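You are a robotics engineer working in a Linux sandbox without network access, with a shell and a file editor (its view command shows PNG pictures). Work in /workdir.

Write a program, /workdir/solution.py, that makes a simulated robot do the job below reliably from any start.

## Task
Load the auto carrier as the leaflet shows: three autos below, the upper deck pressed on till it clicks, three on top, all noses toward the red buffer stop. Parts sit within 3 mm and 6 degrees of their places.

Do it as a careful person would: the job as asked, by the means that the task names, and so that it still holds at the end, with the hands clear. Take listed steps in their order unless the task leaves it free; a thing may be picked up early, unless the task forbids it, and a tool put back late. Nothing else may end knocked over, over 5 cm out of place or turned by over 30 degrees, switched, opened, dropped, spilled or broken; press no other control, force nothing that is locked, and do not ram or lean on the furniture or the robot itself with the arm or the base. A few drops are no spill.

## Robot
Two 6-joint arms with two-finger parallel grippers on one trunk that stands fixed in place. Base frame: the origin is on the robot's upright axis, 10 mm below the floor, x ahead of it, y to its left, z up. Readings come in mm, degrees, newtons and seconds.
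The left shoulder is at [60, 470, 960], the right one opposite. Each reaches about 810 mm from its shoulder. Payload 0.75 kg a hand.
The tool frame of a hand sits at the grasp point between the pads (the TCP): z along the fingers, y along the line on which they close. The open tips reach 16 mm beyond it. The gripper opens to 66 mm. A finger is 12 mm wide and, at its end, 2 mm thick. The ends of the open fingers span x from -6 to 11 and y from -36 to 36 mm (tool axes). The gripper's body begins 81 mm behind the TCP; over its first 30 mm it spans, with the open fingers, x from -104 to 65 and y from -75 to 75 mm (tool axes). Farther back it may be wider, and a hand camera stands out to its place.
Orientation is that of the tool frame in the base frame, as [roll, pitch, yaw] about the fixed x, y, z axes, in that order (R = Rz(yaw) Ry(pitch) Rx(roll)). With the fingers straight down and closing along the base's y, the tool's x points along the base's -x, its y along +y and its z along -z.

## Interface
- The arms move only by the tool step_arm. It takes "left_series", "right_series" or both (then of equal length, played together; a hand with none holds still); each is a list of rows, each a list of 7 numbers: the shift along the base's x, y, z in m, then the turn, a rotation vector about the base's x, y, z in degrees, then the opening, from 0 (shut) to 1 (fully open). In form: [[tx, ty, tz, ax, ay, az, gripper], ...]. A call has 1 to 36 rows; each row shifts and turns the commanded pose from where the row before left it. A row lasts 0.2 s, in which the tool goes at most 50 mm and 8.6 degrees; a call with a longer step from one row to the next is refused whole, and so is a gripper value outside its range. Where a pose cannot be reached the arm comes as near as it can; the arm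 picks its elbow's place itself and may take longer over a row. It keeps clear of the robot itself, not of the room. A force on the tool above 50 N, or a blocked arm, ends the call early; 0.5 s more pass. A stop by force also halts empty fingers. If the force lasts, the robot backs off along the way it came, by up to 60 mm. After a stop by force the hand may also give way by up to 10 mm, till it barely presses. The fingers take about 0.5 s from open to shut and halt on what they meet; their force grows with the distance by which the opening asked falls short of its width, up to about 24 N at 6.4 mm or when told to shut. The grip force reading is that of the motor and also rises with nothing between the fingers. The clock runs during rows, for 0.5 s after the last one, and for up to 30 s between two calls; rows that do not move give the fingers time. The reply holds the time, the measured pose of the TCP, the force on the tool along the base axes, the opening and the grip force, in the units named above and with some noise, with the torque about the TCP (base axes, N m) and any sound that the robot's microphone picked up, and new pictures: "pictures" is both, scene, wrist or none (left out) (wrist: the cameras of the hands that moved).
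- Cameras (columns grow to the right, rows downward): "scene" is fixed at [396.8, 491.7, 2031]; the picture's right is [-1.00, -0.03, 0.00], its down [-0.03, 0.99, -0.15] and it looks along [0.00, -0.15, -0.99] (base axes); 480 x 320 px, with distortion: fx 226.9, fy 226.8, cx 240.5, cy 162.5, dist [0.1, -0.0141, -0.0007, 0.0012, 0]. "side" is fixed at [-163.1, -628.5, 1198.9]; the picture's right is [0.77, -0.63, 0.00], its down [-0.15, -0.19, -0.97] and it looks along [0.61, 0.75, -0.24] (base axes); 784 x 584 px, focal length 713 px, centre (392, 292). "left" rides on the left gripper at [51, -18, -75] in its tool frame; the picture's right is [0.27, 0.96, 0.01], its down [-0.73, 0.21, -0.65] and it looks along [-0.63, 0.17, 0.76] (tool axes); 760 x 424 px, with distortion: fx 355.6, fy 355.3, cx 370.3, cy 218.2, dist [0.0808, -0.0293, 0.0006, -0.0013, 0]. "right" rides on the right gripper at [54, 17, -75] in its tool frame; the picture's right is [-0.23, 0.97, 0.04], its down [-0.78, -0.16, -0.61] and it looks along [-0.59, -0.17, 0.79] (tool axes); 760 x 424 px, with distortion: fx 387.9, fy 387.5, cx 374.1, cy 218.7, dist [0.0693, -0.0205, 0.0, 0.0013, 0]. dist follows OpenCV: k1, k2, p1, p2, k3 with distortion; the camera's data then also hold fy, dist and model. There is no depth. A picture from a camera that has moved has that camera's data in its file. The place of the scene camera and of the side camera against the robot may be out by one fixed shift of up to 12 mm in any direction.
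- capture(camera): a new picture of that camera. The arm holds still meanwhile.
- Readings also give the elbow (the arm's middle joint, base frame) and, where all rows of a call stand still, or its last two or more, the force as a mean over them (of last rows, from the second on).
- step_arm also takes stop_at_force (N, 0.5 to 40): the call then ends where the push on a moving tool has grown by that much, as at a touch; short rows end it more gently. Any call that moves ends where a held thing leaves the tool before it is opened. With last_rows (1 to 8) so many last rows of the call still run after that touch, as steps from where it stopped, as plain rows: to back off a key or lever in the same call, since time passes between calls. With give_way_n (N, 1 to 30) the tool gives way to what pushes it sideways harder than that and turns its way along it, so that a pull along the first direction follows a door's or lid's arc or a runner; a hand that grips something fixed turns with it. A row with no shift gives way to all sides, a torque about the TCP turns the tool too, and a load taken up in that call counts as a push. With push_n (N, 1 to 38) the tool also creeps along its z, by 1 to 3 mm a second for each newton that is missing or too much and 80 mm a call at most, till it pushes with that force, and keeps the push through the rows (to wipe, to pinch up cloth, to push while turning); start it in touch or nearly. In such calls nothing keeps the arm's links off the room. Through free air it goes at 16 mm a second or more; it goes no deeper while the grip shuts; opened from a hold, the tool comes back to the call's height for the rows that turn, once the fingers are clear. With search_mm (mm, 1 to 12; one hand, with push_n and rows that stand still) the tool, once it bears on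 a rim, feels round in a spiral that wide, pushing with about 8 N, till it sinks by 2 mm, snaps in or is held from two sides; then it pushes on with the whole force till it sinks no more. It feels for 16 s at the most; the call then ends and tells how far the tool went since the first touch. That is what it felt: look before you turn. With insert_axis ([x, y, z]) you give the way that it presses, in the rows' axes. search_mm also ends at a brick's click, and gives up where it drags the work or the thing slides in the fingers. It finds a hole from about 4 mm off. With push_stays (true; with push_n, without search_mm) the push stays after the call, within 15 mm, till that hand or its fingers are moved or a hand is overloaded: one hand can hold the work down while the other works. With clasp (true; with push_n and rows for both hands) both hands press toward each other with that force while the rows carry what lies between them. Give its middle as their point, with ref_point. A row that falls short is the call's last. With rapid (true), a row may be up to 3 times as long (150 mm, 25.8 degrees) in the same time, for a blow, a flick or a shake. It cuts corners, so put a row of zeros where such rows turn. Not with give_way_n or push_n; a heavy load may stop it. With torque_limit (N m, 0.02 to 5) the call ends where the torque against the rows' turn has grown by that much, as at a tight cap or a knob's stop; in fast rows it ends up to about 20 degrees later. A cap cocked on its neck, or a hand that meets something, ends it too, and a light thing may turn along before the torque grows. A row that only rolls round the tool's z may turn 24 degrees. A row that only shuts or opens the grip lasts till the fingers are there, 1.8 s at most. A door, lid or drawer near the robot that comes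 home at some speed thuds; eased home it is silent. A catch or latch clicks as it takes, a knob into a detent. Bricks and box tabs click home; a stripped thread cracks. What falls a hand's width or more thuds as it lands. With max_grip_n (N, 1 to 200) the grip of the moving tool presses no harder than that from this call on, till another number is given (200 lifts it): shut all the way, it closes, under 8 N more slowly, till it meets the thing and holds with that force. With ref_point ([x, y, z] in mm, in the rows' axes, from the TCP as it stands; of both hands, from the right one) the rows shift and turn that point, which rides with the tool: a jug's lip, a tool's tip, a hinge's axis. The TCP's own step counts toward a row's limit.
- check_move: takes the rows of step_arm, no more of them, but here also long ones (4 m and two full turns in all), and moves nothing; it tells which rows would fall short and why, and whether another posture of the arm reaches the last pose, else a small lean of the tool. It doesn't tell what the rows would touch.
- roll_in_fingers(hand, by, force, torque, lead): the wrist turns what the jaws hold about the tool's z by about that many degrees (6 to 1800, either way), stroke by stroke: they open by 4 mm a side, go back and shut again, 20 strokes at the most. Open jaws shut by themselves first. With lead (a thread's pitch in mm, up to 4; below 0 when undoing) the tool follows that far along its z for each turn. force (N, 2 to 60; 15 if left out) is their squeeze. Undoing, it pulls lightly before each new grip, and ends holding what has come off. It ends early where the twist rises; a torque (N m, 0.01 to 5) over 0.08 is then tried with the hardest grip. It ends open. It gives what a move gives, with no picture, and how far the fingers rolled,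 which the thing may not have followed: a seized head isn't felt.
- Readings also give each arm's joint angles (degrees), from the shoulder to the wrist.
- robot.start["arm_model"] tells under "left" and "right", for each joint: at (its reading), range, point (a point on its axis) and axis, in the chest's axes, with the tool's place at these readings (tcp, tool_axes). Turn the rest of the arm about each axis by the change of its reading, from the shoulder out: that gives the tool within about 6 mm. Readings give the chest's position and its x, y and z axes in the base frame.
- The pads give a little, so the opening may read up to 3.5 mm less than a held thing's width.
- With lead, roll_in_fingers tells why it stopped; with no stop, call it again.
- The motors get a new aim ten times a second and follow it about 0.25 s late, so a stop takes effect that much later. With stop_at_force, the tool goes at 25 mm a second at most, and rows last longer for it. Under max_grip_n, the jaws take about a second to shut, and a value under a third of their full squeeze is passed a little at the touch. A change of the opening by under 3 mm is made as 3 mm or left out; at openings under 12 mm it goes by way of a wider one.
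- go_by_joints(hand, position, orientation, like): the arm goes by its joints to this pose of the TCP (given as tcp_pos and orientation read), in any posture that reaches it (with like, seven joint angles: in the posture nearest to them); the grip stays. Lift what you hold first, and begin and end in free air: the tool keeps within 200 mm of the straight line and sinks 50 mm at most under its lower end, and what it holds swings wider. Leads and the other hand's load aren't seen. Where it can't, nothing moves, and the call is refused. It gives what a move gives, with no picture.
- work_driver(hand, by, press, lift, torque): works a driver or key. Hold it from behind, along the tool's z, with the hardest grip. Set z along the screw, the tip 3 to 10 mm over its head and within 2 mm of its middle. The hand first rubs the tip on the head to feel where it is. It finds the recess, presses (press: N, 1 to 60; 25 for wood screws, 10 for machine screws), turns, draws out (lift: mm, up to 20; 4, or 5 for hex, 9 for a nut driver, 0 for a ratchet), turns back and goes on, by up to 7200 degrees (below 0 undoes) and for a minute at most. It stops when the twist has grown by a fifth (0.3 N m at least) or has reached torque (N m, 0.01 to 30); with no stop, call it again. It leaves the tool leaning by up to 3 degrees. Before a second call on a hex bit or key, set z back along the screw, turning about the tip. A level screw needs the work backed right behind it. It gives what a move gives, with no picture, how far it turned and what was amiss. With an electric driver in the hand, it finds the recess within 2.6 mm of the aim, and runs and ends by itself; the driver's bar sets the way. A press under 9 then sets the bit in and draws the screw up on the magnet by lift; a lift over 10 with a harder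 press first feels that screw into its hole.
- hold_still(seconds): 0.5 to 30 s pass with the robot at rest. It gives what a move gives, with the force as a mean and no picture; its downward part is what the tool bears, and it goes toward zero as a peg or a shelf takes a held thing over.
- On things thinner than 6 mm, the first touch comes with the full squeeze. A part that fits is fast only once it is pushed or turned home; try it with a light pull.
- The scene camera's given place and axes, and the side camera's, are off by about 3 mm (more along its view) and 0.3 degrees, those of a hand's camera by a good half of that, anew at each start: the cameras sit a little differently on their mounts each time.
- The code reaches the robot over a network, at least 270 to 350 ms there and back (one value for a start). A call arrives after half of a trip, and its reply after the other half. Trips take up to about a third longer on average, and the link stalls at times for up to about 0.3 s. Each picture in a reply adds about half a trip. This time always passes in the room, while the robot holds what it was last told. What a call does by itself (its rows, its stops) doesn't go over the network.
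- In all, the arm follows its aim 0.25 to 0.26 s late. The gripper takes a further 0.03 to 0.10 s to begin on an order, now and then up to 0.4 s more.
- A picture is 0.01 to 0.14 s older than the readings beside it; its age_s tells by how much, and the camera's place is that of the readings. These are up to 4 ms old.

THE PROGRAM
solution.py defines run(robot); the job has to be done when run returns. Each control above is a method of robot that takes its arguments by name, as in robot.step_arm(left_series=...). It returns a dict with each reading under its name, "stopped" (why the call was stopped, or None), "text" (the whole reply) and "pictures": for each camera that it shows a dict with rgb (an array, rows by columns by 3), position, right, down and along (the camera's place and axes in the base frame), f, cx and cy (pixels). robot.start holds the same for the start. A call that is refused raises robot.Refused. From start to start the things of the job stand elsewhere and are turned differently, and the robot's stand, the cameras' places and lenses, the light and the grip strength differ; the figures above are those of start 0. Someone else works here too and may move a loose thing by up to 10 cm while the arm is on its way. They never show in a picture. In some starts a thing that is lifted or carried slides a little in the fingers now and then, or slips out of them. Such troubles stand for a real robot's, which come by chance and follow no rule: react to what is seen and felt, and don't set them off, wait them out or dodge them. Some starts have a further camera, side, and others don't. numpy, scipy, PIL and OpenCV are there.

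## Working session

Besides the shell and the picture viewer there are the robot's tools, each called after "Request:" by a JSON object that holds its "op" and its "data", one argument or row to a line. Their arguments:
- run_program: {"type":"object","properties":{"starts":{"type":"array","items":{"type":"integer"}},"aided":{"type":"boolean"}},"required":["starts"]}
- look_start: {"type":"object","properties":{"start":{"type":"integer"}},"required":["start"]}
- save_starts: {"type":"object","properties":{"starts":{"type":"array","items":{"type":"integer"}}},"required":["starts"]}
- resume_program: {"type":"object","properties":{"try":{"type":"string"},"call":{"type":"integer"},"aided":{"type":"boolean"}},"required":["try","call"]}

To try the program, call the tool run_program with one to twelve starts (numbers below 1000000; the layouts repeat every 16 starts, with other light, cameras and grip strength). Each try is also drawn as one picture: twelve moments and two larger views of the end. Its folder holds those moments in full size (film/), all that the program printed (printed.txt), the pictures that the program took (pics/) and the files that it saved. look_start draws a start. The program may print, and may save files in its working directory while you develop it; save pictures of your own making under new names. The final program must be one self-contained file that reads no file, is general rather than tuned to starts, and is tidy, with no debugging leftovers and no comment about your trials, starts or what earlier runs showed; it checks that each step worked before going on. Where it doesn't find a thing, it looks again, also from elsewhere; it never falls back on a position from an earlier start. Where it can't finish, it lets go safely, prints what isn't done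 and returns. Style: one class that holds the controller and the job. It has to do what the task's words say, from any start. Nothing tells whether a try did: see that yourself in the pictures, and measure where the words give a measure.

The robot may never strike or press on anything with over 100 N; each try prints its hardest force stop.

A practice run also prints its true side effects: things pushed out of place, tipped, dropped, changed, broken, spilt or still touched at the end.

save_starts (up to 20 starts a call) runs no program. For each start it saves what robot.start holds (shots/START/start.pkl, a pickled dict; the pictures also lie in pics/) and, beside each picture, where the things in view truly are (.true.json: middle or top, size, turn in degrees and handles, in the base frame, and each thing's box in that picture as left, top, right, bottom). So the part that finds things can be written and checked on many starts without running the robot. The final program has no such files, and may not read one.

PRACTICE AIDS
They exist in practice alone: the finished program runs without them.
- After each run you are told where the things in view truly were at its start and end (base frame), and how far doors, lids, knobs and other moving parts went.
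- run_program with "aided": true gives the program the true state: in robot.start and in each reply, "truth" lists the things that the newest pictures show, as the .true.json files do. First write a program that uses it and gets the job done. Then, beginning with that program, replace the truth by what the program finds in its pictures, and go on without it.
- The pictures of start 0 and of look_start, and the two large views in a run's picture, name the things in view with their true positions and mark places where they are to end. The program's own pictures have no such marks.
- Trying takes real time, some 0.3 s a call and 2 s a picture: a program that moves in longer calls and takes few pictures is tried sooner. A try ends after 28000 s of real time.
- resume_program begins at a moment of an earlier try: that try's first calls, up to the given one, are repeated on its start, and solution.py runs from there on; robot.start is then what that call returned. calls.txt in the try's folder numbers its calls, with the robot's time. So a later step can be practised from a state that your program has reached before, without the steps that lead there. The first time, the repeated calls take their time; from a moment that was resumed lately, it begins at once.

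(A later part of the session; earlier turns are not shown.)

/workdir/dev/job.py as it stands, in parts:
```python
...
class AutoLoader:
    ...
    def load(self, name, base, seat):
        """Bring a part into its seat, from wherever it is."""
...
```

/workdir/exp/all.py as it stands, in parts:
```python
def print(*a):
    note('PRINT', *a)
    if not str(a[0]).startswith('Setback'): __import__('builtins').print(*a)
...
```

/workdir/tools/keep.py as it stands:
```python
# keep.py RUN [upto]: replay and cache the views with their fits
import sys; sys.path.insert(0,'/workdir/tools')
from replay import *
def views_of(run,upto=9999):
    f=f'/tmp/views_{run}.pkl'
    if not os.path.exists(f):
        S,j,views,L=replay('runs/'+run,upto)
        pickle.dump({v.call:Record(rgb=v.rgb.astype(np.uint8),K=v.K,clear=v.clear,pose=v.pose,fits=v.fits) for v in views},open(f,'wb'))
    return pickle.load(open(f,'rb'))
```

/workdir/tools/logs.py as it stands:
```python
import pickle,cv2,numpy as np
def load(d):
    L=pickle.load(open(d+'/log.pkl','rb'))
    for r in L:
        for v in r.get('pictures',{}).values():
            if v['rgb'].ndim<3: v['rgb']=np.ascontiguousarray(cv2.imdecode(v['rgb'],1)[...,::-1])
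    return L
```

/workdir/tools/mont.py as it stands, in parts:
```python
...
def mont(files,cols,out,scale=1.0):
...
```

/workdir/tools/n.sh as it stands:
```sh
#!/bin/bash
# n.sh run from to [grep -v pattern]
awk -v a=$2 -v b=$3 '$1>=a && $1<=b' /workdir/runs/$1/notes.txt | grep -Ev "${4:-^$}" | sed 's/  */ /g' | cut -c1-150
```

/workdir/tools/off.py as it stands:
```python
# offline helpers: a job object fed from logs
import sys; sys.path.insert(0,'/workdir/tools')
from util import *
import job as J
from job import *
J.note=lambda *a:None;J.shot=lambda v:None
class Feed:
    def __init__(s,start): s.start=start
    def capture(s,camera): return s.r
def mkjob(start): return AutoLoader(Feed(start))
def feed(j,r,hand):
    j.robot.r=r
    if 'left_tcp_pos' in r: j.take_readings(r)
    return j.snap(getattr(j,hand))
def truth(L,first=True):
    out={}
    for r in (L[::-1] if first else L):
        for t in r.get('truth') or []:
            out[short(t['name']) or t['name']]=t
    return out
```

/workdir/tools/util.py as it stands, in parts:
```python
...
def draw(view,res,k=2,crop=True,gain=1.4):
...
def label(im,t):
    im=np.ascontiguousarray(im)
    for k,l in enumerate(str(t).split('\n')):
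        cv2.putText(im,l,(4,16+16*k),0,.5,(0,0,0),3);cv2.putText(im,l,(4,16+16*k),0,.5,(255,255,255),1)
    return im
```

```bash
cd /workdir && for s in 32 39 35 42; do echo "== $s"; grep -E "SETBACK|pick|seated|PRINT (Stop|The)" runs/016_start$s/notes.txt | sed 's/  */ /g' | cut -c1-140; done; ls runs/016_start32
```

```text
== 32
26 pick left red 1.88 roll 0.00 0 [0. 0. 8.37] lean 30.00 36
36 SETBACK the red coupe has slipped out of the fingers
50 SETBACK the red coupe is not to be seen
64 SETBACK the red coupe is not to be seen
78 SETBACK the red coupe is not to be seen
92 SETBACK the red coupe is not to be seen
106 SETBACK the red coupe is not to be seen
120 SETBACK the red coupe is not to be seen
134 SETBACK the red coupe is not to be seen
148 SETBACK the red coupe is not to be seen
162 SETBACK the red coupe is not to be seen
176 SETBACK the red coupe is not to be seen
190 SETBACK the red coupe is not to be seen
204 SETBACK the red coupe is not to be seen
218 SETBACK the red coupe is not to be seen
218 PRINT Stopped, as the red coupe could not be put in its place. Not done: the autos below, the upper deck, the autos on top.
== 39
27 pick right red 0.88 roll 0.00 0 [0. 0. 7.02] lean 20.00 35
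44 pick left red 0.30 roll 0.00 0 [0. 0. 6.04] lean 10.00 35
66 seated? red [-0.08 -0.12 -0. -0.81 2.68 0.25] 2.26
66 pick left orange 1.07 roll 0.00 0 [0. 0. 7.54] lean 25.00 35
87 seated? orange [ 0.64 -0.71 -0.01 -4.96 -0.18 0.37] 0.19
90 pick right yellow 1.07 roll 2.00 0 [ 0. -0.15 7.24] lean 19.99 35
98 SETBACK the yellow pickup has slipped out of the fingers
98 PRINT Setback: the yellow pickup has slipped out of the fingers.
102 pick right yellow 1.08 roll 0.00 0 [0. 0. 7.53] lean 25.00 35
110 SETBACK the yellow pickup has slipped out of the fingers
110 PRINT Setback: the yellow pickup has slipped out of the fingers.
114 pick right yellow 1.10 roll 0.00 0 [0. 0. 7.53] lean 25.00 35
132 pick left yellow 0.00 roll 0.00 0 [0. 0. 6.04] lean 10.00 35
147 SETBACK the carrier is not where it was
156 SETBACK the carrier is not where it was
165 SETBACK the carrier is not where it was
176 SETBACK the carrier is not where it was
191 SETBACK the carrier is not where it was
208 seated? yellow [-0.52 -0.11 -0. 1.83 0.19 -0.07] 1.79
210 seated? red [ 0.05 -0.19 -0. -0.03 -0.05 0.18] -0.12
210 seated? orange [ 0.08 -0.44 -0.01 0.15 -0.06 0.13] -0.41
210 seated? yellow [-0.03 -0.34 -0.01 1.08 0.03 -0.03] 1.00
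210 pick right deck 4.81 roll -7.97 0 [70. 1.09 13.96] lean -19.80 48
221 pick left deck 3.00 roll 0.00 0 [-18. 0. 14.09] lean 30.00 48
246 seated? deck [-0.14 -0.12 -0. 2.05 0.02 -0.17] 2.05
255 pick right blue 1.06 roll 0.00 0 [0. 0. 7.54] lean 25.00 35
273 pick left blue 0.50 roll 0.00 0 [0. 0. 5.54] lean 5.00 35
283 SETBACK the blue van has slipped out of the fingers
285 pick left blue 0.30 roll 0.00 0 [0. 0. 6.04] lean 10.00 35
287 SETBACK the blue van is not where it was
291 pick left blue 0.30 roll 0.00 0 [0. 0. 6.04] lean 10.00 35
293 SETBACK the blue van is not where it was
307 SETBACK the blue van is not to be seen
321 SETBACK the blue van is not to be seen
336 SETBACK the blue van is not to be seen
340 pick left blue 0.30 roll 0.00 0 [0. 0. 6.04] lean 10.00 35
342 SETBACK the blue van is not where it was
356 SETBACK the blue van is not to be seen
370 SETBACK the blue van is not to be seen
386 SETBACK the blue van is not to be seen
388 pick left blue 0.30 roll 0.00 0 [0. 0. 6.04] lean 10.00 35
390 SETBACK the blue van is not where it was
404 SETBACK the blue van is not to be seen
406 pick left blue 0.30 roll 0.00 0 [0. 0. 6.04] lean 10.00 35
408 SETBACK the blue van is not where it was
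408 PRINT Stopped, as the blue van could not be put in its place. Not done: the autos on top.
== 35
28 pick left red 4.42 roll 4.00 0 [0. 0.27 6.91] lean -14.96 35
36 SETBACK something holds the left hand back
36 pick left red 3.60 roll 2.00 0 [0. 0.14 6.72] lean -14.99 35
67 seated? red [ 0.73 2.7 -0.13 10.18 1.25 -2.96] 5.40
67 pick left red 0.25 roll 0.00 0 [0. 0. 5.03] lean -0.00 35
86 seated? red [-0.78 0.06 0. 0.23 0.97 -0.35] -1.03
89 pick right teal 4.56 roll 0.00 0 [8. 0. 8.52] lean 35.00 35
107 pick left teal 0.52 roll -2.00 0 [0. 0.14 6.72] lean 14.99 35
110 SETBACK the teal wagon is not where it was
110 pick left teal 0.00 roll 0.00 0 [0. 0. 6.02] lean 10.00 35
128 seated? teal [ 0.77 2.45 -0.08 3.8 -2.85 6.41] 0.41
128 pick left teal 0.00 roll 0.00 0 [0. 0. 6.01] lean 10.00 35
137 SETBACK the fingers missed the teal wagon
137 seated? teal [ 0.68 2.37 -0.08 4.01 -2.33 6.43] -0.32
137 pick left teal 0.00 roll 0.00 0 [0. 0. 6.01] lean 10.00 35
165 seated? teal [ 0.25 0.21 -0.01 -1.34 0.59 -0.48] -1.86
168 pick right yellow 4.49 roll 0.00 0 [-8. 0. 8.51] lean 35.00 35
186 pick left yellow 0.64 roll 2.00 0 [ 0. -0.14 6.71] lean 14.99 35
215 seated? yellow [ 0.24 0.27 -0.01 -0.42 0.49 -0.59] 0.32
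217 SETBACK the red coupe is not where it was put
219 seated? red [-0.63 0.45 -0.01 -1.8 1.95 1.14] -1.24
221 seated? red [-0.15 -0.01 0. -1.88 0.97 1.36] -0.27
221 seated? teal [-0.27 0.91 -0.03 -0.04 -0.07 0.02] -0.56
221 seated? yellow [ 0.13 -0.06 0. -1.08 0.21 -0.39] 0.42
221 pick right deck 18.85 roll 19.60 0 [70. 2.78 16.01] lean 23.40 47
233 pick left deck 1.46 roll 2.00 0 [-18. -0.27 13.23] lean 19.99 47
246 SETBACK the carrier is not where it was
252 SETBACK the carrier is not where it was
258 SETBACK the carrier is not where it was
264 SETBACK the carrier is not where it was
270 SETBACK the carrier is not where it was
276 SETBACK the carrier is not where it was
282 SETBACK the carrier is not where it was
288 SETBACK the carrier is not where it was
294 SETBACK the carrier is not where it was
300 SETBACK the carrier is not where it was
306 SETBACK the carrier is not where it was
312 SETBACK the carrier is not where it was
318 SETBACK the carrier is not where it was
318 PRINT Stopped, as the deck could not be put in its place. Not done: the upper deck, the autos on top.
== 42
30 pick right red 0.80 roll 0.00 0 [0. 0. 6.97] lean 20.00 35
47 pick left red 0.57 roll 0.00 0 [0. 0. 6.98] lean 20.00 35
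66 seated? red [-1.33 -0.61 0.01 0.8 2.08 0.11] 1.27
69 pick right orange 2.77 roll 4.00 0 [0. 0.29 7.4 ] lean 19.95 35
71 SETBACK the orange wagon is not where it was
73 pick right orange 0.81 roll 0.00 0 [0. 0. 6.99] lean 20.00 35
77 SETBACK the orange wagon is not where it was
79 pick right orange 1.01 roll 0.00 0 [0. 0. 6.98] lean 20.00 35
98 pick left orange 0.42 roll 2.00 0 [ 0. -0.15 7.19] lean 19.99 35
118 seated? orange [ 0.02 0.12 -0. -1.19 1.08 0.34] -0.65
121 pick right yellow 1.96 roll 4.00 0 [0. 0.25 6.4 ] lean 9.98 35
138 pick left yellow 0.83 roll 2.00 0 [ 0. -0.16 7.69] lean 24.98 35
159 seated? yellow [-0.55 -0.35 0.01 0.07 0.45 -0.3 ] 2.07
161 seated? red [-0.86 -1.03 0.01 -0.01 -0.08 -0.09] -0.07
161 seated? orange [ 0.2 -0.13 -0. -0.06 -0.09 0.22] -0.30
161 seated? yellow [ 0.17 -1.2 0. -0.48 0.22 -0.24] 1.34
161 pick right deck 5.05 roll 7.97 0 [-70. -1.08 13.85] lean 19.80 47
172 pick left deck 1.89 roll 0.00 0 [18. 0. 13.48] lean 25.00 47
195 seated? deck [ 0.33 1.63 0.01 0.28 -0.2 -0.05] 2.32
195 pick left deck 0.65 roll 0.00 0 [ 0. 0. 12.48] lean 15.00 47
215 seated? deck [ 0.26 0.71 0. 0.26 -0.12 -0.09] 2.41
224 pick left blue 3.67 roll 0.00 0 [0. 0. 8.49] lean 35.00 35
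244 seated? blue [ 0.82 0.33 -0.01 -2.32 -4.18 -0.17] 1.64
244 pick left blue 0.15 roll 0.00 0 [0. 0. 5.99] lean 10.00 35
274 seated? blue [ 1.03 0.81 -0.02 3.03 -4.3 -0.25] 2.09
274 pick left blue 0.41 roll 0.00 0 [0. 0. 6.49] lean 15.00 35
292 seated? blue [ 0.3 0.83 -0.01 0.85 1.41 -0.65] -0.76
295 pick right white 1.32 roll 2.00 0 [0. 0.15 7.19] lean 19.99 35
304 SETBACK the white coupe has slipped out of the fingers
306 pick left white 3.72 roll 2.00 0 [ 0. -0.18 8.7 ] lean 34.98 35
315 SETBACK the white coupe has slipped out of the fingers
329 SETBACK the white coupe is not to be seen
343 SETBACK the white coupe is not to be seen
357 SETBACK the white coupe is not to be seen
371 SETBACK the white coupe is not to be seen
385 SETBACK the white coupe is not to be seen
399 SETBACK the white coupe is not to be seen
413 SETBACK the white coupe is not to be seen
427 SETBACK the white coupe is not to be seen
441 SETBACK the white coupe is not to be seen
455 SETBACK the white coupe is not to be seen
469 SETBACK the white coupe is not to be seen
483 SETBACK the white coupe is not to be seen
483 PRINT Stopped, as the white coupe could not be put in its place. Not done: the autos on top.
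calls.txt
film
film.png
log.pkl
notes.txt
pics
printed.txt
solution.py
```

```bash
cd /workdir && tools/n.sh 016_start32 26 52 ; cat tools/replay.py tools/util.py; ls tools; grep -h "slip\|left the tool" runs/016_start*/notes.txt | head -30
```

```text
26 see deck 3 0.84 0.79 197 [ 2.2 0.67 -1.66 1.33 -1.94 0.27]
26 see red 2 0.71 0.62 194 [-0.71 0.72 -2.61 -0.47 2.48 0.49]
26 see white 2 0.80 0.77 133 [-1.6 1.37 -2.56 -2.51 0.79 -0.87]
26 see teal 2 0.71 0.62 245 [ 0.36 3.04 -4.2 2.1 -1.99 -0.8 ]
26 see orange 2 0.86 0.68 258 [-0.15 2.13 -2.82 0.05 -0.05 -0.09]
26 see yellow 8 0.63 0.63 155 [-0.61 -0.09 -0.45 0.4 2.1 0.26]
26 see blue 8 0.59 0.06 97 [ 33.06 166.26 -5.34 1.11 3.85 174.99]
26 survey [ 0.55 0.24 -0.47 -1.47 0.48 -0.43] [ 1.58 0.02 0.58 -0.04 0.06 0.01] 1.08 810.38
26 redness 21 0.08
26 redness 49 0.72
26 see carrier 1 0.63 0.74 511 [ 0.07 0.22 0.15 0.06 -0.2 0.12]
26 see carrier 1 0.68 0.70 492 [ 0.12 0.23 0.41 1.03 -0.18 0.03]
26 see white 1 0.59 0.67 166 [ 3.48 -1.43 -1.94 0.16 -0.64 -0.21]
26 see carrier 1 0.61 0.70 597 [ 0.98 0.92 -0.46 0.16 -0.33 -0.16]
26 see carrier 1 0.74 0.79 507 [-0.68 0.56 2.62 -1.41 0.42 -0.06]
26 see carrier 1 0.74 0.66 234 [-0.09 3.04 6.43 0.05 0.87 -0.3 ]
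26 pick left red 1.88 roll 0.00 0 [0. 0. 8.37] lean 30.00 36
27 drive right 16 [ 290. -320. 1056.] err [ 0.38 1.51 2.36 0.56 -0.66 0.56]
28 drive left 29 [404.78 -72.42 881.93] err [-3.71 2.1 -6.78 0.73 0.47 0.42]
29 see red 2 0.70 0.64 324 [ 0.12 -1.48 -4.61 1.87 0.66 -0.54]
30 drive left 2 [406.97 -73.84 859.26] err [-1.95 0.46 -5.33 0.15 0.32 0.43]
31 see red 4 0.66 0.53 299 [-0.54 0.32 0.37 0.82 0.21 -0.28]
32 drive left 1 [406.85 -73.89 843.88] err [ 0.85 -0.68 0.82 -0.14 -0.02 -0.43]
33 drive left 1 [406.85 -73.89 837.88] err [-0.26 -0.31 -0.64 -0.14 0.04 0.11]
34 gripped 21.80 23.54 [ 0.1 -0. 7.74]
36 stopped stopped in row 12 (left hand): the held thing left the tool; the commanded pose is now the measured one
36 SETBACK the red coupe has slipped out of the fingers
36 PRINT Setback: the red coupe has slipped out of the fingers.
37 drive left 7 [ 434.28 129.19 1030.71] err [-1.13 -1.66 -5.29 0.35 0.7 0.15]
38 see red 10 0.24 0.54 105 new
39 drive left 13 [ 469.97 197.9 1034.87] err [ 2.08 0.2 3.39 0.17 -0.51 -0.19]
40 see red 14 0.24 0.48 80 new
41 drive left 31 [ 440.28 213.55 1030.71] err [-2.38 1.24 3.99 0.01 -0.14 0.6 ]
42 see red 14 0.22 0.48 85 new
43 drive left 13 [ 290. 300. 1116.] err [ 0.16 0.44 5.48 -0.25 -0.76 -0.3 ]
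44 drive right 20 [ 442.76 -275.44 1031.89] err [-2.32 0.39 -1.35 -0.75 0.33 0.51]
45 see red 6 0.26 0.05 92 new
46 drive right 14 [ 351.77 -47.29 1028.03] err [2.85 1.03 1.45 0.12 0.3 0.06]
47 see red 14 0.32 0.51 40 new
48 drive right 12 [ 290. -320. 1056.] err [-1.44 0.08 0.32 0.12 -0.11 0.29]
49 drive left 11 [ 468.65 256.91 1034.87] err [ 0.39 1.86 -0.49 -0.01 -0.05 -0.08]
50 SETBACK the red coupe is not to be seen
50 PRINT Setback: the red coupe is not to be seen.
51 drive left 6 [ 434.28 129.19 1030.71] err [-2.56 -2.44 -1.17 -0.08 0.45 0.06]
52 see red 10 0.34 0.50 95 new
# replay(dir): run the try's own solution.py against its log; returns module, job, views
import sys; sys.path.insert(0,'/workdir/tools')
from off import *
import importlib.util,io,contextlib
class End(BaseException): pass
class Replay:
    Refused=ValueError
    def __init__(s,L,upto): s.L=L;s.start=L[0];s.i=0;s.upto=min(upto,len(L)-1)
    def __getattr__(s,name):
        def call(**kw):
            s.i+=1
            if s.i>s.upto: raise End
            if s.L[s.i]['call'][0]!=name: print('diverged at',s.i);raise End
            return s.L[s.i]
        return call
def replay(d,upto=9999,src=None):
    spec=importlib.util.spec_from_file_location('S',src or d+'/solution.py');S=importlib.util.module_from_spec(spec);spec.loader.exec_module(S)
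    L=load(d);R=Replay(L,upto);views=[]
    def shot(v): v.call=R.i;views.append(v)
    S.shot=shot;S.TAP.calls.append(L[0])
    try: S.main(R)
    except (End,Exception): pass
    return S,S.TAP.job,views,L
import sys,time,json,os,pickle,re,glob
sys.path[:0]=['/workdir/tools','/workdir/dev']
from models import *
from logs import load
from mont import mont
from lay import things
np.set_printoptions(suppress=True,precision=2,linewidth=220)
def short(n): return {'auto carrier':'carrier','upper deck':'deck'}.get(n, n.split()[0] if n.split()[0] in AUTOS and ' model ' in n else None)
def true_pose(t,s):
    n=short(t['name'])
    return shift(*t['centre'][:2],t['centre'][2]+{'carrier':12.5,'deck':-13}.get(n,-8.2)*s)@turn(z=t['yaw'])
def cam_pose(c):
    T=np.eye(4);T[:3,:3]=Rotation.from_matrix(np.c_[c['right'],c['down'],c['along']]).as_matrix();T[:3,3]=c['position'];return T
def toolT(r,h):
    T=np.eye(4);T[:3,:3]=Rotation.from_euler('xyz',r[h+'_orientation'],degrees=True).as_matrix();T[:3,3]=r[h+'_tcp_pos'];return T
def draw(view,res,k=2,crop=True,gain=1.4):
    im=cv2.resize(np.clip(view.rgb[...,::-1]*gain,0,255).astype(np.uint8),None,fx=k,fy=k,interpolation=cv2.INTER_CUBIC)
    A=[]
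    for r in (res if isinstance(res,list) else [res]):
        if not hasattr(r,'dbg'): continue
        e,m,aim,w,st,met=r.dbg
        px=(project(view,apply(r.pose,e.spots))+.5)*k-.5;A.append(px)
        for p,g in zip(px,met): cv2.circle(im,(int(round(p[0])),int(round(p[1]))),1 if k>1 else 0,(0,255,0) if g>.5 else (255,0,255),-1)
    if crop and A:
        A=np.vstack(A);a=np.maximum(A.min(0)-15,0).astype(int);b=(A.max(0)+15).astype(int);im=im[a[1]:b[1],a[0]:b[0]].copy()
    return im
def label(im,t):
    im=np.ascontiguousarray(im)
    for k,l in enumerate(str(t).split('\n')):
        cv2.putText(im,l,(4,16+16*k),0,.5,(0,0,0),3);cv2.putText(im,l,(4,16+16*k),0,.5,(255,255,255),1)
    return im
ag.pkl
ag1.py
ag2.pkl
ag2.py
ag3.py
base.py
bias.py
build.py
col.pkl
col1.py
col2.py
ed.py
fake.py
fing.py
keep.py
kin.pkl
kin1.py
kin2.py
kin3.py
lag.py
lay.py
leaf1.py
leaf2.py
logs.py
mk1.py
mk2.py
mont.py
n.sh
o8.pkl
obs.pkl
off.py
ortho.py
p1.py
pmodels.py
refit.py
replay.py
resume.py
s1.py
s2.py
s3.py
s4.py
s5.py
stand.py
stands.pkl
summ.py
tap.py
util.py
val.json
36 stopped stopped in row 12 (left hand): the held thing left the tool; the commanded pose is now the measured one
36 SETBACK the red coupe has slipped out of the fingers
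36 PRINT Setback: the red coupe has slipped out of the fingers.
277 stopped stopped in row 12 (left hand): the held thing left the tool; the commanded pose is now the measured one
277 SETBACK the blue van has slipped out of the fingers
277 PRINT Setback: the blue van has slipped out of the fingers.
98 stopped stopped in row 18 (right hand): the held thing left the tool; the commanded pose is now the measured one
98 SETBACK the yellow pickup has slipped out of the fingers
98 PRINT Setback: the yellow pickup has slipped out of the fingers.
110 stopped stopped in row 5 (right hand): the held thing left the tool; the commanded pose is now the measured one
110 SETBACK the yellow pickup has slipped out of the fingers
110 PRINT Setback: the yellow pickup has slipped out of the fingers.
283 stopped stopped in row 30 (left hand): the held thing left the tool; the commanded pose is now the measured one
283 SETBACK the blue van has slipped out of the fingers
283 PRINT Setback: the blue van has slipped out of the fingers.
304 stopped stopped in row 6 (right hand): the held thing left the tool; the commanded pose is now the measured one
304 SETBACK the white coupe has slipped out of the fingers
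304 PRINT Setback: the white coupe has slipped out of the fingers.
315 stopped stopped in row 7 (left hand): the held thing left the tool; the commanded pose is now the measured one
315 SETBACK the white coupe has slipped out of the fingers
315 PRINT Setback: the white coupe has slipped out of the fingers.
```

```bash
cd /workdir && export OMP_NUM_THREADS=1 OPENBLAS_NUM_THREADS=1 && cat tools/mont.py tools/off.py tools/tap.py tools/build.py tools/resume.py && ls runs/016_start32/pics | head && rm -f view/a.png && python3 - <<'E'
import sys; sys.path.insert(0,'tools')
from keep import *
V=views_of('016_start32',60)
print(V.keys())
mont([label(draw(V[c],V[c].fits,1,False),c) for c in (38,40,42,47)],2,'view/a.png',1)
L=load('runs/016_start32')
for t in L[38]['truth']: print(t)
print(L[36]['text'])
E
```

```text
import sys,cv2,numpy as np
def mont(files,cols,out,scale=1.0):
    ims=[cv2.imread(f) if isinstance(f,str) else f for f in files]
    ims=[cv2.resize(i,None,fx=scale,fy=scale,interpolation=cv2.INTER_AREA if scale<1 else cv2.INTER_CUBIC) for i in ims]
    h=max(i.shape[0] for i in ims);w=max(i.shape[1] for i in ims)
    rows=(len(ims)+cols-1)//cols
    M=np.zeros((rows*h,cols*w,3),np.uint8)
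    for k,i in enumerate(ims):
        M[k//cols*h:k//cols*h+i.shape[0],k%cols*w:k%cols*w+i.shape[1]]=i
    cv2.imwrite(out,M)
if __name__=='__main__':
    mont(sys.argv[4:],int(sys.argv[2]),sys.argv[1],float(sys.argv[3]))
# offline helpers: a job object fed from logs
import sys; sys.path.insert(0,'/workdir/tools')
from util import *
import job as J
from job import *
J.note=lambda *a:None;J.shot=lambda v:None
class Feed:
    def __init__(s,start): s.start=start
    def capture(s,camera): return s.r
def mkjob(start): return AutoLoader(Feed(start))
def feed(j,r,hand):
    j.robot.r=r
    if 'left_tcp_pos' in r: j.take_readings(r)
    return j.snap(getattr(j,hand))
def truth(L,first=True):
    out={}
    for r in (L[::-1] if first else L):
        for t in r.get('truth') or []:
            out[short(t['name']) or t['name']]=t
    return out
# ---- BEGIN
import pickle, time, traceback
NOTES = []
TAP = Record(calls=[], views=None)
np.set_printoptions(suppress=True, precision=2, linewidth=220)
def note(*a):
    NOTES.append('%d ' % len(TAP.calls) + ' '.join('%.2f' % x if isinstance(x, (float, np.floating)) else str(x) for x in a))
def shot(view):
    view.call = len(TAP.calls)
    if TAP.views is not None: TAP.views.append(view)
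def packed(reply):
    out = dict(reply); out['pictures'] = {}
    for k, v in (reply.get('pictures') or {}).items():
        j = cv2.imencode('.jpg', np.asarray(v['rgb'])[..., ::-1], [cv2.IMWRITE_JPEG_QUALITY, 96, cv2.IMWRITE_JPEG_SAMPLING_FACTOR, cv2.IMWRITE_JPEG_SAMPLING_FACTOR_444])[1]
        out['pictures'][k] = dict(v, rgb=j)
    return out
def unpacked(reply):
    return dict(reply, pictures={k: dict(v, rgb=np.ascontiguousarray(cv2.imdecode(v['rgb'], 1)[..., ::-1])) for k, v in reply['pictures'].items()})
class Tap:
    def __init__(s, robot):
        s.r = robot; s.Refused = robot.Refused; TAP.calls.clear(); NOTES.clear()
        s.first = packed(robot.start); s.start = unpacked(s.first)
    def __getattr__(s, name):
        def call(**kw):
            rep = packed(getattr(s.r, name)(**kw)); rep['call'] = (name, kw); TAP.calls.append(rep)
            return unpacked(rep)
        return call
def tapped(robot, main):
    t = Tap(robot); t0 = time.time(); c0 = time.process_time()
    try: main(t)
    except Exception: print(traceback.format_exc()[-900:]); note(traceback.format_exc())
    finally:
        pickle.dump([t.first] + TAP.calls, open('log.pkl', 'wb')); open('notes.txt', 'w').write('\n'.join(NOTES) + '\n')
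        print('calls', len(TAP.calls), 'pics', sum(bool(c['pictures']) for c in TAP.calls), 'real %.0f cpu %.0f' % (time.time() - t0, time.process_time() - c0))
# build.py final | dev [extra.py] [out]
import sys,re
def build(mode,extra=None):
    rd=lambda f:open('/workdir/'+f).read()
    head=rd('dev/head.py') if __import__('os').path.exists('/workdir/dev/head.py') else ''
    parts=[head+rd('dev/geom.py').split('# ---- BEGIN\n')[0].rstrip()]
    for f in ['geom','vision','models','leaflet','arms','job']:
        try: parts.append(rd(f'dev/{f}.py').split('# ---- BEGIN\n')[1].rstrip())
        except FileNotFoundError: pass
    s='\n\n\n'.join(parts)+'\n'
    if mode=='final': return ''.join(l for l in s.splitlines(True) if not l.rstrip().endswith('#DEV'))
    s+=rd('tools/tap.py')
    s+=rd(extra) if extra else '\nmain = run\n'
    return s+'\ndef run(robot): tapped(robot, main)\n'
if __name__=='__main__':
    open('/workdir/solution.py','w').write(build(sys.argv[1],*sys.argv[2:3]))
# resume.py exp.py RUN:call [RUN:call ...] : dev build whose restored(robot) gives the job as it was after that call
import sys; sys.path.insert(0,'/workdir/tools')
from replay import *
import base64,zlib,build,replay as RP
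from multiprocessing import Pool
def state(a):
    run,call=a.split(':');call=int(call);f=f'/tmp/state_{run}_{call}.pkl'
    if not os.path.exists(f):
        spec=importlib.util.spec_from_file_location('S',f'runs/{run}/solution.py');S=importlib.util.module_from_spec(spec);spec.loader.exec_module(S)
        L=load('runs/'+run);keep={};S.TAP.calls.append(L[0])
        class R(Replay):
            def __getattr__(s,name):
                if s.i==call-1: keep.update({x.hand:(x.command.copy(),x.opening) for x in S.TAP.job.arms})
                return Replay.__getattr__(s,name)
        try: S.main(R(L,call))
        except End: pass
        j=S.TAP.job
        if not L[call]['stopped']:
            for x in j.arms: x.command,x.opening=keep[x.hand]
        pickle.dump((L[call]['left_tcp_pos'],{k:v for k,v in j.__dict__.items() if k not in('robot','rough')}),open(f,'wb'))
    return pickle.load(open(f,'rb'))
st=Pool(2).map(state,sys.argv[2:],1)
s=build.build('dev',sys.argv[1])
s+='''
def restored(robot):
    import base64, zlib
    states = pickle.loads(zlib.decompress(base64.b64decode(%r)))
    j = AutoLoader.__new__(AutoLoader); TAP.job = j
    j.__dict__.update(min(states, key=lambda s: norm(np.subtract(s[0], robot.start['left_tcp_pos'])))[1]); j.robot = robot
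    return j
'''%base64.b64encode(zlib.compress(pickle.dumps(st))).decode()
open('solution.py','w').write(s)
000_left.json
000_left.png
000_right.json
000_right.png
000_scene.json
000_scene.png
000_side.json
000_side.png
003_left.json
003_left.png
dict_keys([3, 5, 8, 10, 12, 14, 17, 19, 22, 24, 26, 29, 31, 38, 40, 42, 45, 47, 50, 52, 54, 56, 59])
{'name': 'auto carrier', 'centre': [455.0, 221.0, 833.0], 'size': [322.0, 75.0, 42.0], 'yaw': -134.0, 'tilt': 1, 'foot_top_z': [810.0, 856.0]}
{'name': 'red model coupe', 'centre': [435.0, 116.0, 819.0], 'size': [63.0, 23.0, 18.0], 'yaw': -140.0, 'tilt': 180, 'foot_top_z': [810.0, 828.0]}
{'name': 'teal model wagon', 'centre': [473.0, -16.0, 824.0], 'size': [63.0, 23.0, 18.0], 'yaw': -115.0, 'tilt': 0, 'foot_top_z': [815.0, 833.0]}
{'name': 'yellow model pickup', 'centre': [403.0, -151.0, 824.0], 'size': [63.0, 23.0, 18.0], 'yaw': 82.0, 'tilt': 0, 'foot_top_z': [815.0, 833.0]}
{'name': 'blue model van', 'centre': [441.0, -182.0, 824.0], 'size': [63.0, 23.0, 18.0], 'yaw': 70.0, 'tilt': 0, 'foot_top_z': [815.0, 833.0]}
{'name': 'white model coupe', 'centre': [391.0, 33.0, 822.0], 'size': [63.0, 23.0, 18.0], 'yaw': -70.0, 'tilt': 8, 'foot_top_z': [809.0, 836.0]}
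{'name': 'orange model wagon', 'centre': [478.0, 52.0, 822.0], 'size': [63.0, 23.0, 18.0], 'yaw': -48.0, 'tilt': 9, 'foot_top_z': [808.0, 836.0]}
{'name': 'upper deck', 'centre': [544.0, -156.0, 830.0], 'size': [245.0, 37.0, 28.0], 'yaw': -71.0, 'tilt': 0, 'foot_top_z': [815.0, 844.0]}
{'name': 'board of autos', 'centre': [468.0, -82.0, 813.0], 'size': [260.0, 188.0, 6.0], 'yaw': -81.0, 'tilt': 0, 'foot_top_z': [810.0, 815.0]}
{'name': 'sliding door of the long model boxcar', 'centre': [603.0, 300.0, 842.0], 'moves': 'slides', 'axis': [0.2, -0.98, 0.0], 'now': 0.0, 'shut_open': [0.0, 24.0]}
{'name': 'plain end truck of the long model boxcar', 'centre': [631.0, 241.0, 819.0], 'moves': 'turns', 'axis': [0.0, 0.0, 1.0], 'pivot': [631.0, 241.0, 821.0], 'now': 0.0, 'shut_open': [-15.0, 15.0]}
{'name': 'long model boxcar', 'centre': [619.0, 303.0, 838.0], 'size': [188.0, 32.0, 48.0], 'yaw': -79.0, 'tilt': 0, 'foot_top_z': [814.0, 862.0]}
{'name': 'tweezer leg', 'centre': [661.0, 26.0, 814.0], 'moves': 'turns', 'axis': [0.15, -0.99, 0.0], 'pivot': [706.0, 33.0, 812.0], 'now': -0.0, 'shut_open': [0.0, 3.0]}
{'name': 'roofwalk model boxcar', 'centre': [658.0, 295.0, 838.0], 'size': [143.0, 32.0, 47.0], 'yaw': -79.0, 'tilt': 0, 'foot_top_z': [814.0, 861.0]}
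{'name': 'rod tube stopper', 'centre': [706.0, 94.0, 818.0], 'size': [9.0, 9.0, 14.0], 'yaw': -8.0, 'tilt': 90, 'foot_top_z': [814.0, 823.0]}
{'name': 'steel tweezers', 'centre': [668.0, 27.0, 811.0], 'size': [143.0, 11.0, 2.0], 'yaw': -172.0, 'tilt': 0, 'foot_top_z': [810.0, 812.0]}
time_s: 123.9
left_tcp_pos: [463.1, 175.2, 876.8]
left_orientation: [179.5, -23.8, -137.4]
left_ft_force: [-3.7, 1.9, -1.3]
left_wrist_torque: [-0.11, 0.0, -0.05]
left_gripper_width: 0.0
left_finger_force: 4.8
left_joint angles: [27.5, 39.7, 0.0, 68.4, 22.4, 81.6, 64.7]
left_elbow: [271.1, 360.0, 1153.0]
right_tcp_pos: [287.5, -316.2, 1058.2]
right_orientation: [178.0, 0.8, -160.7]
right_ft_force: [-0.6, -1.5, -1.1]
right_wrist_torque: [0.08, -0.07, 0.07]
right_gripper_width: 65.9
right_finger_force: 0.1
right_joint angles: [32.8, -16.8, 0.0, 108.1, 1.7, 87.6, 13.4]
right_elbow: [34.9, -486.0, 1264.1]
left joints allow a turn about the tool's z of: [240.0, -110.0]
chest position: [-0.0, 0.1, 959.8]
chest axes: [[1.0, 0.0, 0.0], [0.0, 1.0, 0.0], [0.0, 0.0, 1.0]]
stopped in row 12 (left hand): the held thing left the tool; the commanded pose is now the measured one
```

View /workdir/view/a.png

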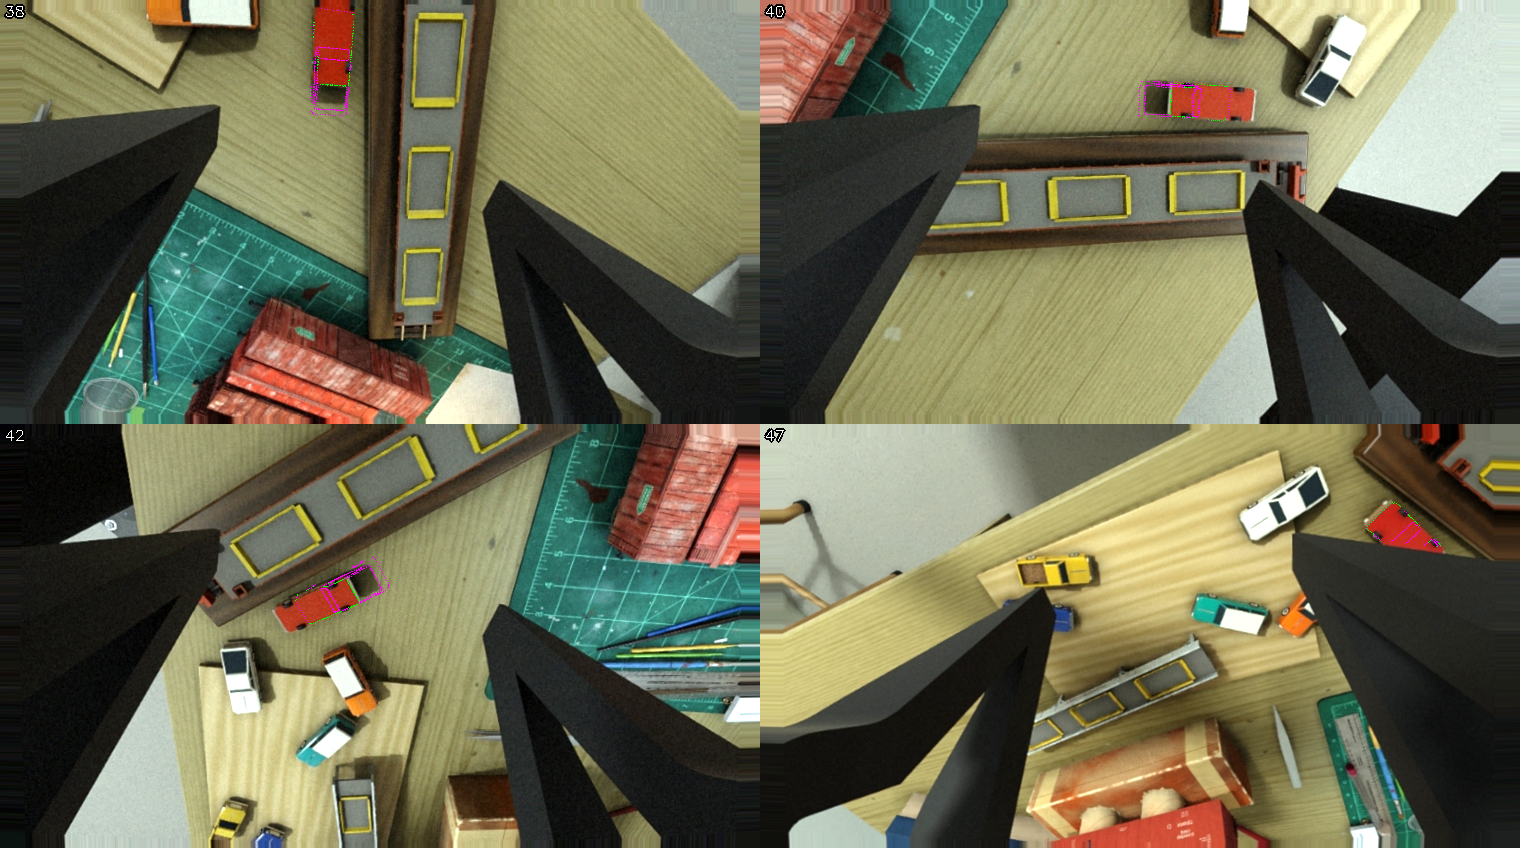

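```bash
cd /workdir && cat > tools/hist.py <<'E'
# hist.py RUN [from to]: true moves of things over a try
import sys,pickle,numpy as np
L=pickle.load(open(f'/workdir/runs/{sys.argv[1]}/log.pkl','rb'))
a,b=(int(x) for x in sys.argv[2:4]) if len(sys.argv)>3 else (0,9999)
last={}
for i,r in enumerate(L):
    for t in r.get('truth') or []:
        if 'yaw' not in t: continue
        v=np.r_[t['centre'],t['yaw'],t['tilt']]
        n=t['name']
        if n in last and np.abs(v-last[n]).max()>float(sys.argv[4] if len(sys.argv)>4 else 2):
            if a<=i<=b: print(i,n,last[n].astype(int).tolist(),'->',v.astype(int).tolist())
            last[n]=v
        last.setdefault(n,v)
E
python3 tools/hist.py 016_start32 0 60; echo; python3 tools/hist.py 016_start39 90 115;  python3 tools/hist.py 016_start39 276 300; echo; python3 tools/hist.py 016_start42 296 330; echo; python3 tools/hist.py 016_start34 270 285;python3 tools/hist.py 016_start36 270 285; grep -l "left the tool" runs/0*/notes.txt
```

```text
35 red model coupe [410, -77, 824, -50, 0] -> [375, -43, 858, -164, 19]
36 red model coupe [375, -43, 858, -164, 19] -> [435, 116, 819, -140, 180]

98 yellow model pickup [464, -49, 809, 91, 0] -> [446, -19, 809, -169, 0]
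110 yellow model pickup [446, -19, 809, -169, 0] -> [444, -19, 809, -173, 0]
283 blue model van [398, 46, 803, -90, 1] -> [370, 112, 803, -153, 180]

303 white model coupe [525, -145, 815, -73, 0] -> [528, -144, 816, -73, 3]
304 white model coupe [528, -144, 816, -73, 3] -> [480, -96, 815, -41, 0]
315 white model coupe [480, -96, 815, -41, 0] -> [457, -70, 818, -122, 90]

276 blue model van [440, -15, 810, -180, 0] -> [441, -14, 810, 180, 0]
277 blue model van [441, -14, 810, 180, 0] -> [344, 48, 809, -164, 6]
271 blue model van [477, 255, 862, 161, 3] -> [476, 256, 857, 161, 2]
runs/010_start0/notes.txt
runs/016_start32/notes.txt
runs/016_start34/notes.txt
runs/016_start39/notes.txt
runs/016_start42/notes.txt
```

```bash
cd /workdir && for s in 34 36 39 35 42; do echo "== $s"; grep -E "pick|gripped|  hold|left the tool" runs/016_start$s/notes.txt | sed 's/  */ /g' | awk '/ pick /{printf "\n%s %s %s lean %s |", $1,$3,$4,$(NF-1); n=0} /gripped/{printf " w %s/%s z %s |", $3,$4,$NF} / hold /{ if(n<1){$1="";$2="";printf "%s", $0}; n++} /left the tool/{printf " SLIP row %s",$6}' | cut -c1-150; done
```

```text
== 34

26 right red lean 20.00 | w 20.70/22.24 z 6.61] |  19 0.61 0.55 169 [ 0.5 -0.5 0.58 -0.6 0.75 -0.04]
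42 left red lean 19.99 | w 20.80/22.24 z 8.09] |  19 0.56 0.54 180 [ 1.67 0. -1.27 2.73 -0.71 -0.27]
65 right orange lean 20.00 |
71 right orange lean 20.00 | w 20.70/22.45 z 6.69] |  1 0.71 0.68 137 [-0.4 0.24 0.09 0.89 -0.41 0.86]
90 left orange lean 25.00 | w 22.30/22.45 z 9.98] |  19 0.59 0.55 139 [ 2.41 0.22 -0.02 -0.38 0.02 1.27]
116 right yellow lean 20.00 | w 20.80/22.45 z 7.28] |  1 0.76 0.68 158 [-0.12 0.65 -2.17 1.72 1.78 -0.27]
135 left yellow lean 24.98 | w 21.30/22.45 z 7.95] |  19 0.68 0.31 152 [ 0.72 -0.22 -0.11 -1.74 -0.4 0.66]
159 left red lean 9.98 | w 23.20/22.45 z 5.77] |  19 0.62 0.58 136 [-1.75 -0.05 -2.02 -0.09 1.34 -2. ]
180 right deck lean -19.80 | w 34.80/35.23 z 13.99] |  1 0.77 0.68 309 [-0.61 0.15 0.57 -0.87 -0.06 0. ]
191 left deck lean 34.98 | w 34.40/35.23 z 16.17] |  1 0.75 0.53 219 [ 0.47 0.64 -0.1 0.44 -0.43 -0.23]
251 right blue lean 5.00 | w 20.80/22.45 z 5.09] |  19 0.53 0.46 52 [-0.26 -0.2 1.29 -0.49 2.31 -0.35]
268 left blue lean 20.00 | w 20.80/22.45 z ] | SLIP row 12
279 left blue lean 10.00 | w 20.80/22.45 z ] |  1 0.74 0.55 116 [-0.84 -0.41 -3.28 -4.09 -1.12 -0.08]
303 right white lean 14.85 | w 19.20/22.24 z ] |  1 0.57 0.69 159 [-0.8 -1.67 -1.92 -7.22 2.32 0.63]
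325 left white lean 24.98 | w 20.80/22.24 z 7.35] |  1 0.59 0.68 140 [ 0.24 0.3 0.95 -3.21 -0.56 -0.18]
349 left white lean 15.00 | w 25.60/22.24 z 6.28] |
358 left white lean 15.00 | w 20.80/22.24 z 6.08] |  1 0.65 0.69 143 [-0.53 0.01 -0.77 -3.2 0.04 -0.24]
378 left white lean 15.00 | w 20.80/22.24 z 7.36] |  1 0.64 0.71 145 [-0.19 -0.14 0.68 -3.95 -0.38 -0.19]
401 right teal lean 5.00 | w 20.80/22.24 z 5.86] |  1 0.65 0.64 197 [-0.51 0.37 -0.67 1.47 1.86 0.21]
418 left teal lean 35.00 | w 20.80/22.24 z 7.81] |  19 0.59 0.48 155 [-0.57 0.84 -1.63 0.28 -1.6 -1.07]
445 left blue lean 9.90 |
447 left blue lean -4.99 |
449 left blue lean 10.00 | w 21.00/22.24 z 7.11] |  1 0.75 0.55 98 [-0.75 -0.15 -0.53 -3.87 0.23 -0.1 ]
475 left blue lean 9.99 | w 21.00/22.24 z 6.51] |  1 0.76 0.54 97 [-0.68 -0.49 -0.89 -5.11 0.26 0.3 ]
496 left blue lean 9.78 |
498 left blue lean -0.00 |
== 36

33 right red lean 15.00 | w 18.90/20.27 z 4.55] |  1 0.66 0.60 108 [-1.05 0.09 0.11 0.02 0.61 0.43]
50 left red lean 29.92 | w 18.70/20.27 z 7.97] |  1 0.55 0.66 177 [-1.61 -0.46 3.37 1.56 1.64 -0.14]
69 left orange lean 10.00 | w 18.90/20.27 z 5.45] |  1 0.77 0.56 140 [-1.98 0.31 0.17 1.64 0.98 -1.42]
88 left yellow lean 10.00 | w 19.10/20.27 z 5.77] |  1 0.72 0.60 135 [-0.68 -0. 1.75 0.53 -0.02 -0.57]
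108 right deck lean 19.80 | w 31.50/31.81 z 12.86] |  1 0.72 0.64 173 [-0.62 -0.17 1.38 1.7 -1.12 -0.34]
119 left deck lean 30.00 | w 31.10/31.81 z 11.31] |  1 0.81 0.57 259 [ 0.08 -0.47 0.01 -0.97 0.19 0.19]
152 left deck lean 10.00 | w 31.10/31.81 z ] |  1 0.77 0.68 332 [ 1.01 0.52 1.55 1.48 -0.13 -0.31]
170 left deck lean 10.00 | w 31.10/31.81 z 10.22] |  1 0.76 0.67 328 [ 0.34 -0.07 0.38 -0.31 0.1 0.03]
192 left deck lean 10.00 | w 31.10/31.81 z 10.73] |  1 0.77 0.69 340 [-0.13 -0.2 -0.16 -0.57 0.34 0.38]
234 left blue lean 30.00 | w 18.70/20.27 z 7.62] |  1 0.75 0.65 84 [ 0.39 0.21 2.61 1.9 -2.14 -0.21]
253 left blue lean 10.00 | w 18.90/20.27 z 6.64] |  1 0.77 0.50 95 [-0.07 -0.22 -0. -1.24 -0.59 0.72]
276 left white lean 19.99 | w 18.70/20.27 z 6.08] |  1 0.71 0.73 153 [-0.26 0. 0.19 -2.24 0.17 -0.4 ]
297 left white lean 10.00 | w 18.90/20.27 z 6.65] |  1 0.73 0.79 154 [-0.36 -0.02 1.31 -0.22 -0.27 0.36]
319 left teal lean 25.00 | w 18.70/20.27 z 7.27] |  1 0.75 0.60 165 [ 0.17 -0.15 0.85 -2.35 0.21 -0.25]
342 left blue lean 24.74 |
346 left blue lean -0.00 | w 18.90/20.27 z 4.51] |  1 0.72 0.59 91 [-0.32 0.64 -2.11 1.94 -1.92 -0.88]
374 left blue lean 9.99 | w 18.90/20.27 z 5.69] |  1 0.79 0.52 95 [ 0.38 -0.47 0.71 -2.55 -0.27 0.15]
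407 left blue lean 10.00 | w 18.90/20.27 z 5.62] |  1 0.79 0.50 102 [-0.11 0.12 0.07 0.39 -0.25 -0.27]
426 left blue lean 9.99 | w 18.90/20.27 z ] |  1 0.74 0.50 94 [-0.5 -0.31 0.46 -1.73 -0.21 0.09]
452 left blue lean 9.99 | w 18.90/20.27 z 6.44] |  1 0.75 0.49 97 [-0.91 -0.12 0.87 -1.92 -0.2 -0.74]
== 39

27 right red lean 20.00 | w 20.40/22.02 z 6.82] |  1 0.77 0.56 121 [ 0.36 -0.09 0.79 0.6 -4.09 0.54]
44 left red lean 10.00 | w 20.40/22.02 z 5.98] |  1 0.68 0.53 186 [ 0.05 0.01 -0.69 0.21 0.57 0.03]
66 left orange lean 25.00 | w 20.40/22.02 z 9.17] |  1 0.68 0.57 148 [ 0.47 -0.32 1.52 -2.27 0.6 -0.92]
90 right yellow lean 19.99 | w 20.90/22.02 z 8.17] | SLIP row 18
102 right yellow lean 25.00 | w 20.40/22.02 z 8.61] | SLIP row 5
114 right yellow lean 25.00 | w 20.60/22.02 z 7.04] |  1 0.62 0.56 97 [-1.14 0.57 0.36 2.12 0.12 -0.87]
132 left yellow lean 10.00 | w 20.90/22.02 z 5.97] |  1 0.77 0.72 136 [ 0.31 -0.17 0.63 -0.02 0. -0.22]
210 right deck lean -19.80 | w 34.30/34.54 z 12.93] |  1 0.81 0.61 345 [ 0.03 -1.09 0.51 -0.35 0.11 0.48]
221 left deck lean 30.00 | w 34.10/34.54 z 13.32] |  1 0.82 0.55 299 [ 0.34 0.75 -0.2 4. -0.1 -0.16]
255 right blue lean 25.00 | w 20.40/22.02 z 8.01] |  1 0.76 0.55 55 [ 0.15 -0.03 0.44 -0.22 -2.13 -0.09]
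273 left blue lean 5.00 | w 20.60/22.02 z 6.46] | SLIP row 30
285 left blue lean 10.00 |
291 left blue lean 10.00 |
340 left blue lean 10.00 |
388 left blue lean 10.00 |
406 left blue lean 10.00 |
== 35

28 left red lean -14.96 |
36 left red lean -14.99 | w 20.40/21.80 z 6.47] |  19 0.58 0.60 121 [ 0.86 -0.18 1.55 0.62 -1.09 0.88]
67 left red lean -0.00 | w 22.40/21.80 z 4.93] |  1 0.63 0.63 162 [-3.1 -0.33 -3.67 0.79 2.69 1.63]
89 right teal lean 35.00 | w 20.00/21.80 z 10.41] |  1 0.67 0.73 179 [-0.17 0.01 -0.96 0.39 -0.39 0.14]
107 left teal lean 14.99 |
110 left teal lean 10.00 | w 20.40/21.80 z 5.81] |  1 0.73 0.50 140 [ 0.5 -0.62 1.23 -1.67 -0.79 0.35]
128 left teal lean 10.00 | w 26.80/21.80 z 5.78] |
137 left teal lean 10.00 | w 22.00/21.80 z 7.64] |  19 0.53 0.38 158 [ 0. 0.66 3.31 11.79 3.34 -0.91]
168 right yellow lean 35.00 | w 20.40/21.80 z 7.95] |  1 0.63 0.64 175 [0.31 0.24 0.68 1.51 0.21 0.05]
186 left yellow lean 14.99 | w 20.80/21.80 z 6.46] |  19 0.62 0.38 138 [ 0.13 -0.49 0.27 2.1 0.51 0.21]
221 right deck lean 23.40 | w 34.00/34.20 z 16.58] |  1 0.65 0.69 159 [-0.81 0.25 -0.21 -1.05 0.18 0.84]
233 left deck lean 19.99 | w 33.60/34.20 z 13.29] |  1 0.84 0.52 293 [-0.44 1.97 -0.22 5.84 0.32 0.48]
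== 42

30 right red lean 20.00 | w 20.30/21.58 z 6.56] |  1 0.71 0.72 125 [-0.3 0.55 -0.68 3.55 -0.86 0.4 ]
47 left red lean 20.00 | w 20.20/21.80 z 6.35] |  1 0.73 0.71 140 [-1.1 0.24 -1.02 -1.78 -0.09 -0.85]
69 right orange lean 19.95 |
73 right orange lean 20.00 |
79 right orange lean 20.00 | w 20.30/21.80 z 5.38] |  1 0.73 0.58 205 [ 0.05 -0.05 0. 0.75 -0.22 -0.31]
98 left orange lean 19.99 | w 20.30/21.80 z 8.41] |  1 0.65 0.61 122 [ 1.2 -0.24 2.67 -0.22 -1.07 -0.23]
121 right yellow lean 9.98 | w 20.60/21.80 z 6.65] |  1 0.68 0.61 140 [ 1.23 0.1 -0.94 -0.03 -1.07 -0.53]
138 left yellow lean 24.98 | w 20.60/21.80 z 7.14] |  1 0.62 0.63 124 [ 0.99 -0.97 -0.11 -1.57 -0.69 0.8 ]
161 right deck lean 19.80 | w 33.90/34.20 z ] |  1 0.78 0.63 171 [ 0.55 -0.87 0.49 -2.21 0.02 0.14]
172 left deck lean 25.00 | w 33.80/34.20 z 14.15] |  1 0.74 0.79 242 [-0.18 -1.46 -0.06 -4.74 0.2 0.28]
195 left deck lean 15.00 | w 33.40/34.20 z 12.93] |  1 0.73 0.77 211 [-0.9 -0.53 0.53 -2.51 -0.16 0.27]
224 left blue lean 35.00 | w 20.20/21.80 z 8.77] |  1 0.77 0.71 73 [-1.18 0.08 3.34 0.01 -2.17 -0.36]
244 left blue lean 10.00 | w 20.20/21.80 z 6.26] |  19 0.67 0.51 93 [ 0.97 0.18 0.06 -1.77 -1.67 0.57]
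274 left blue lean 15.00 | w 20.20/21.80 z 6.25] |  19 0.67 0.52 93 [ 0.71 -0.97 -5.8 -0.73 -7.37 1.16]
295 right white lean 19.99 | w 18.90/21.80 z 8.57] | SLIP row 6
306 left white lean 34.98 | w 20.30/21.80 z 9.11] | SLIP row 7
```

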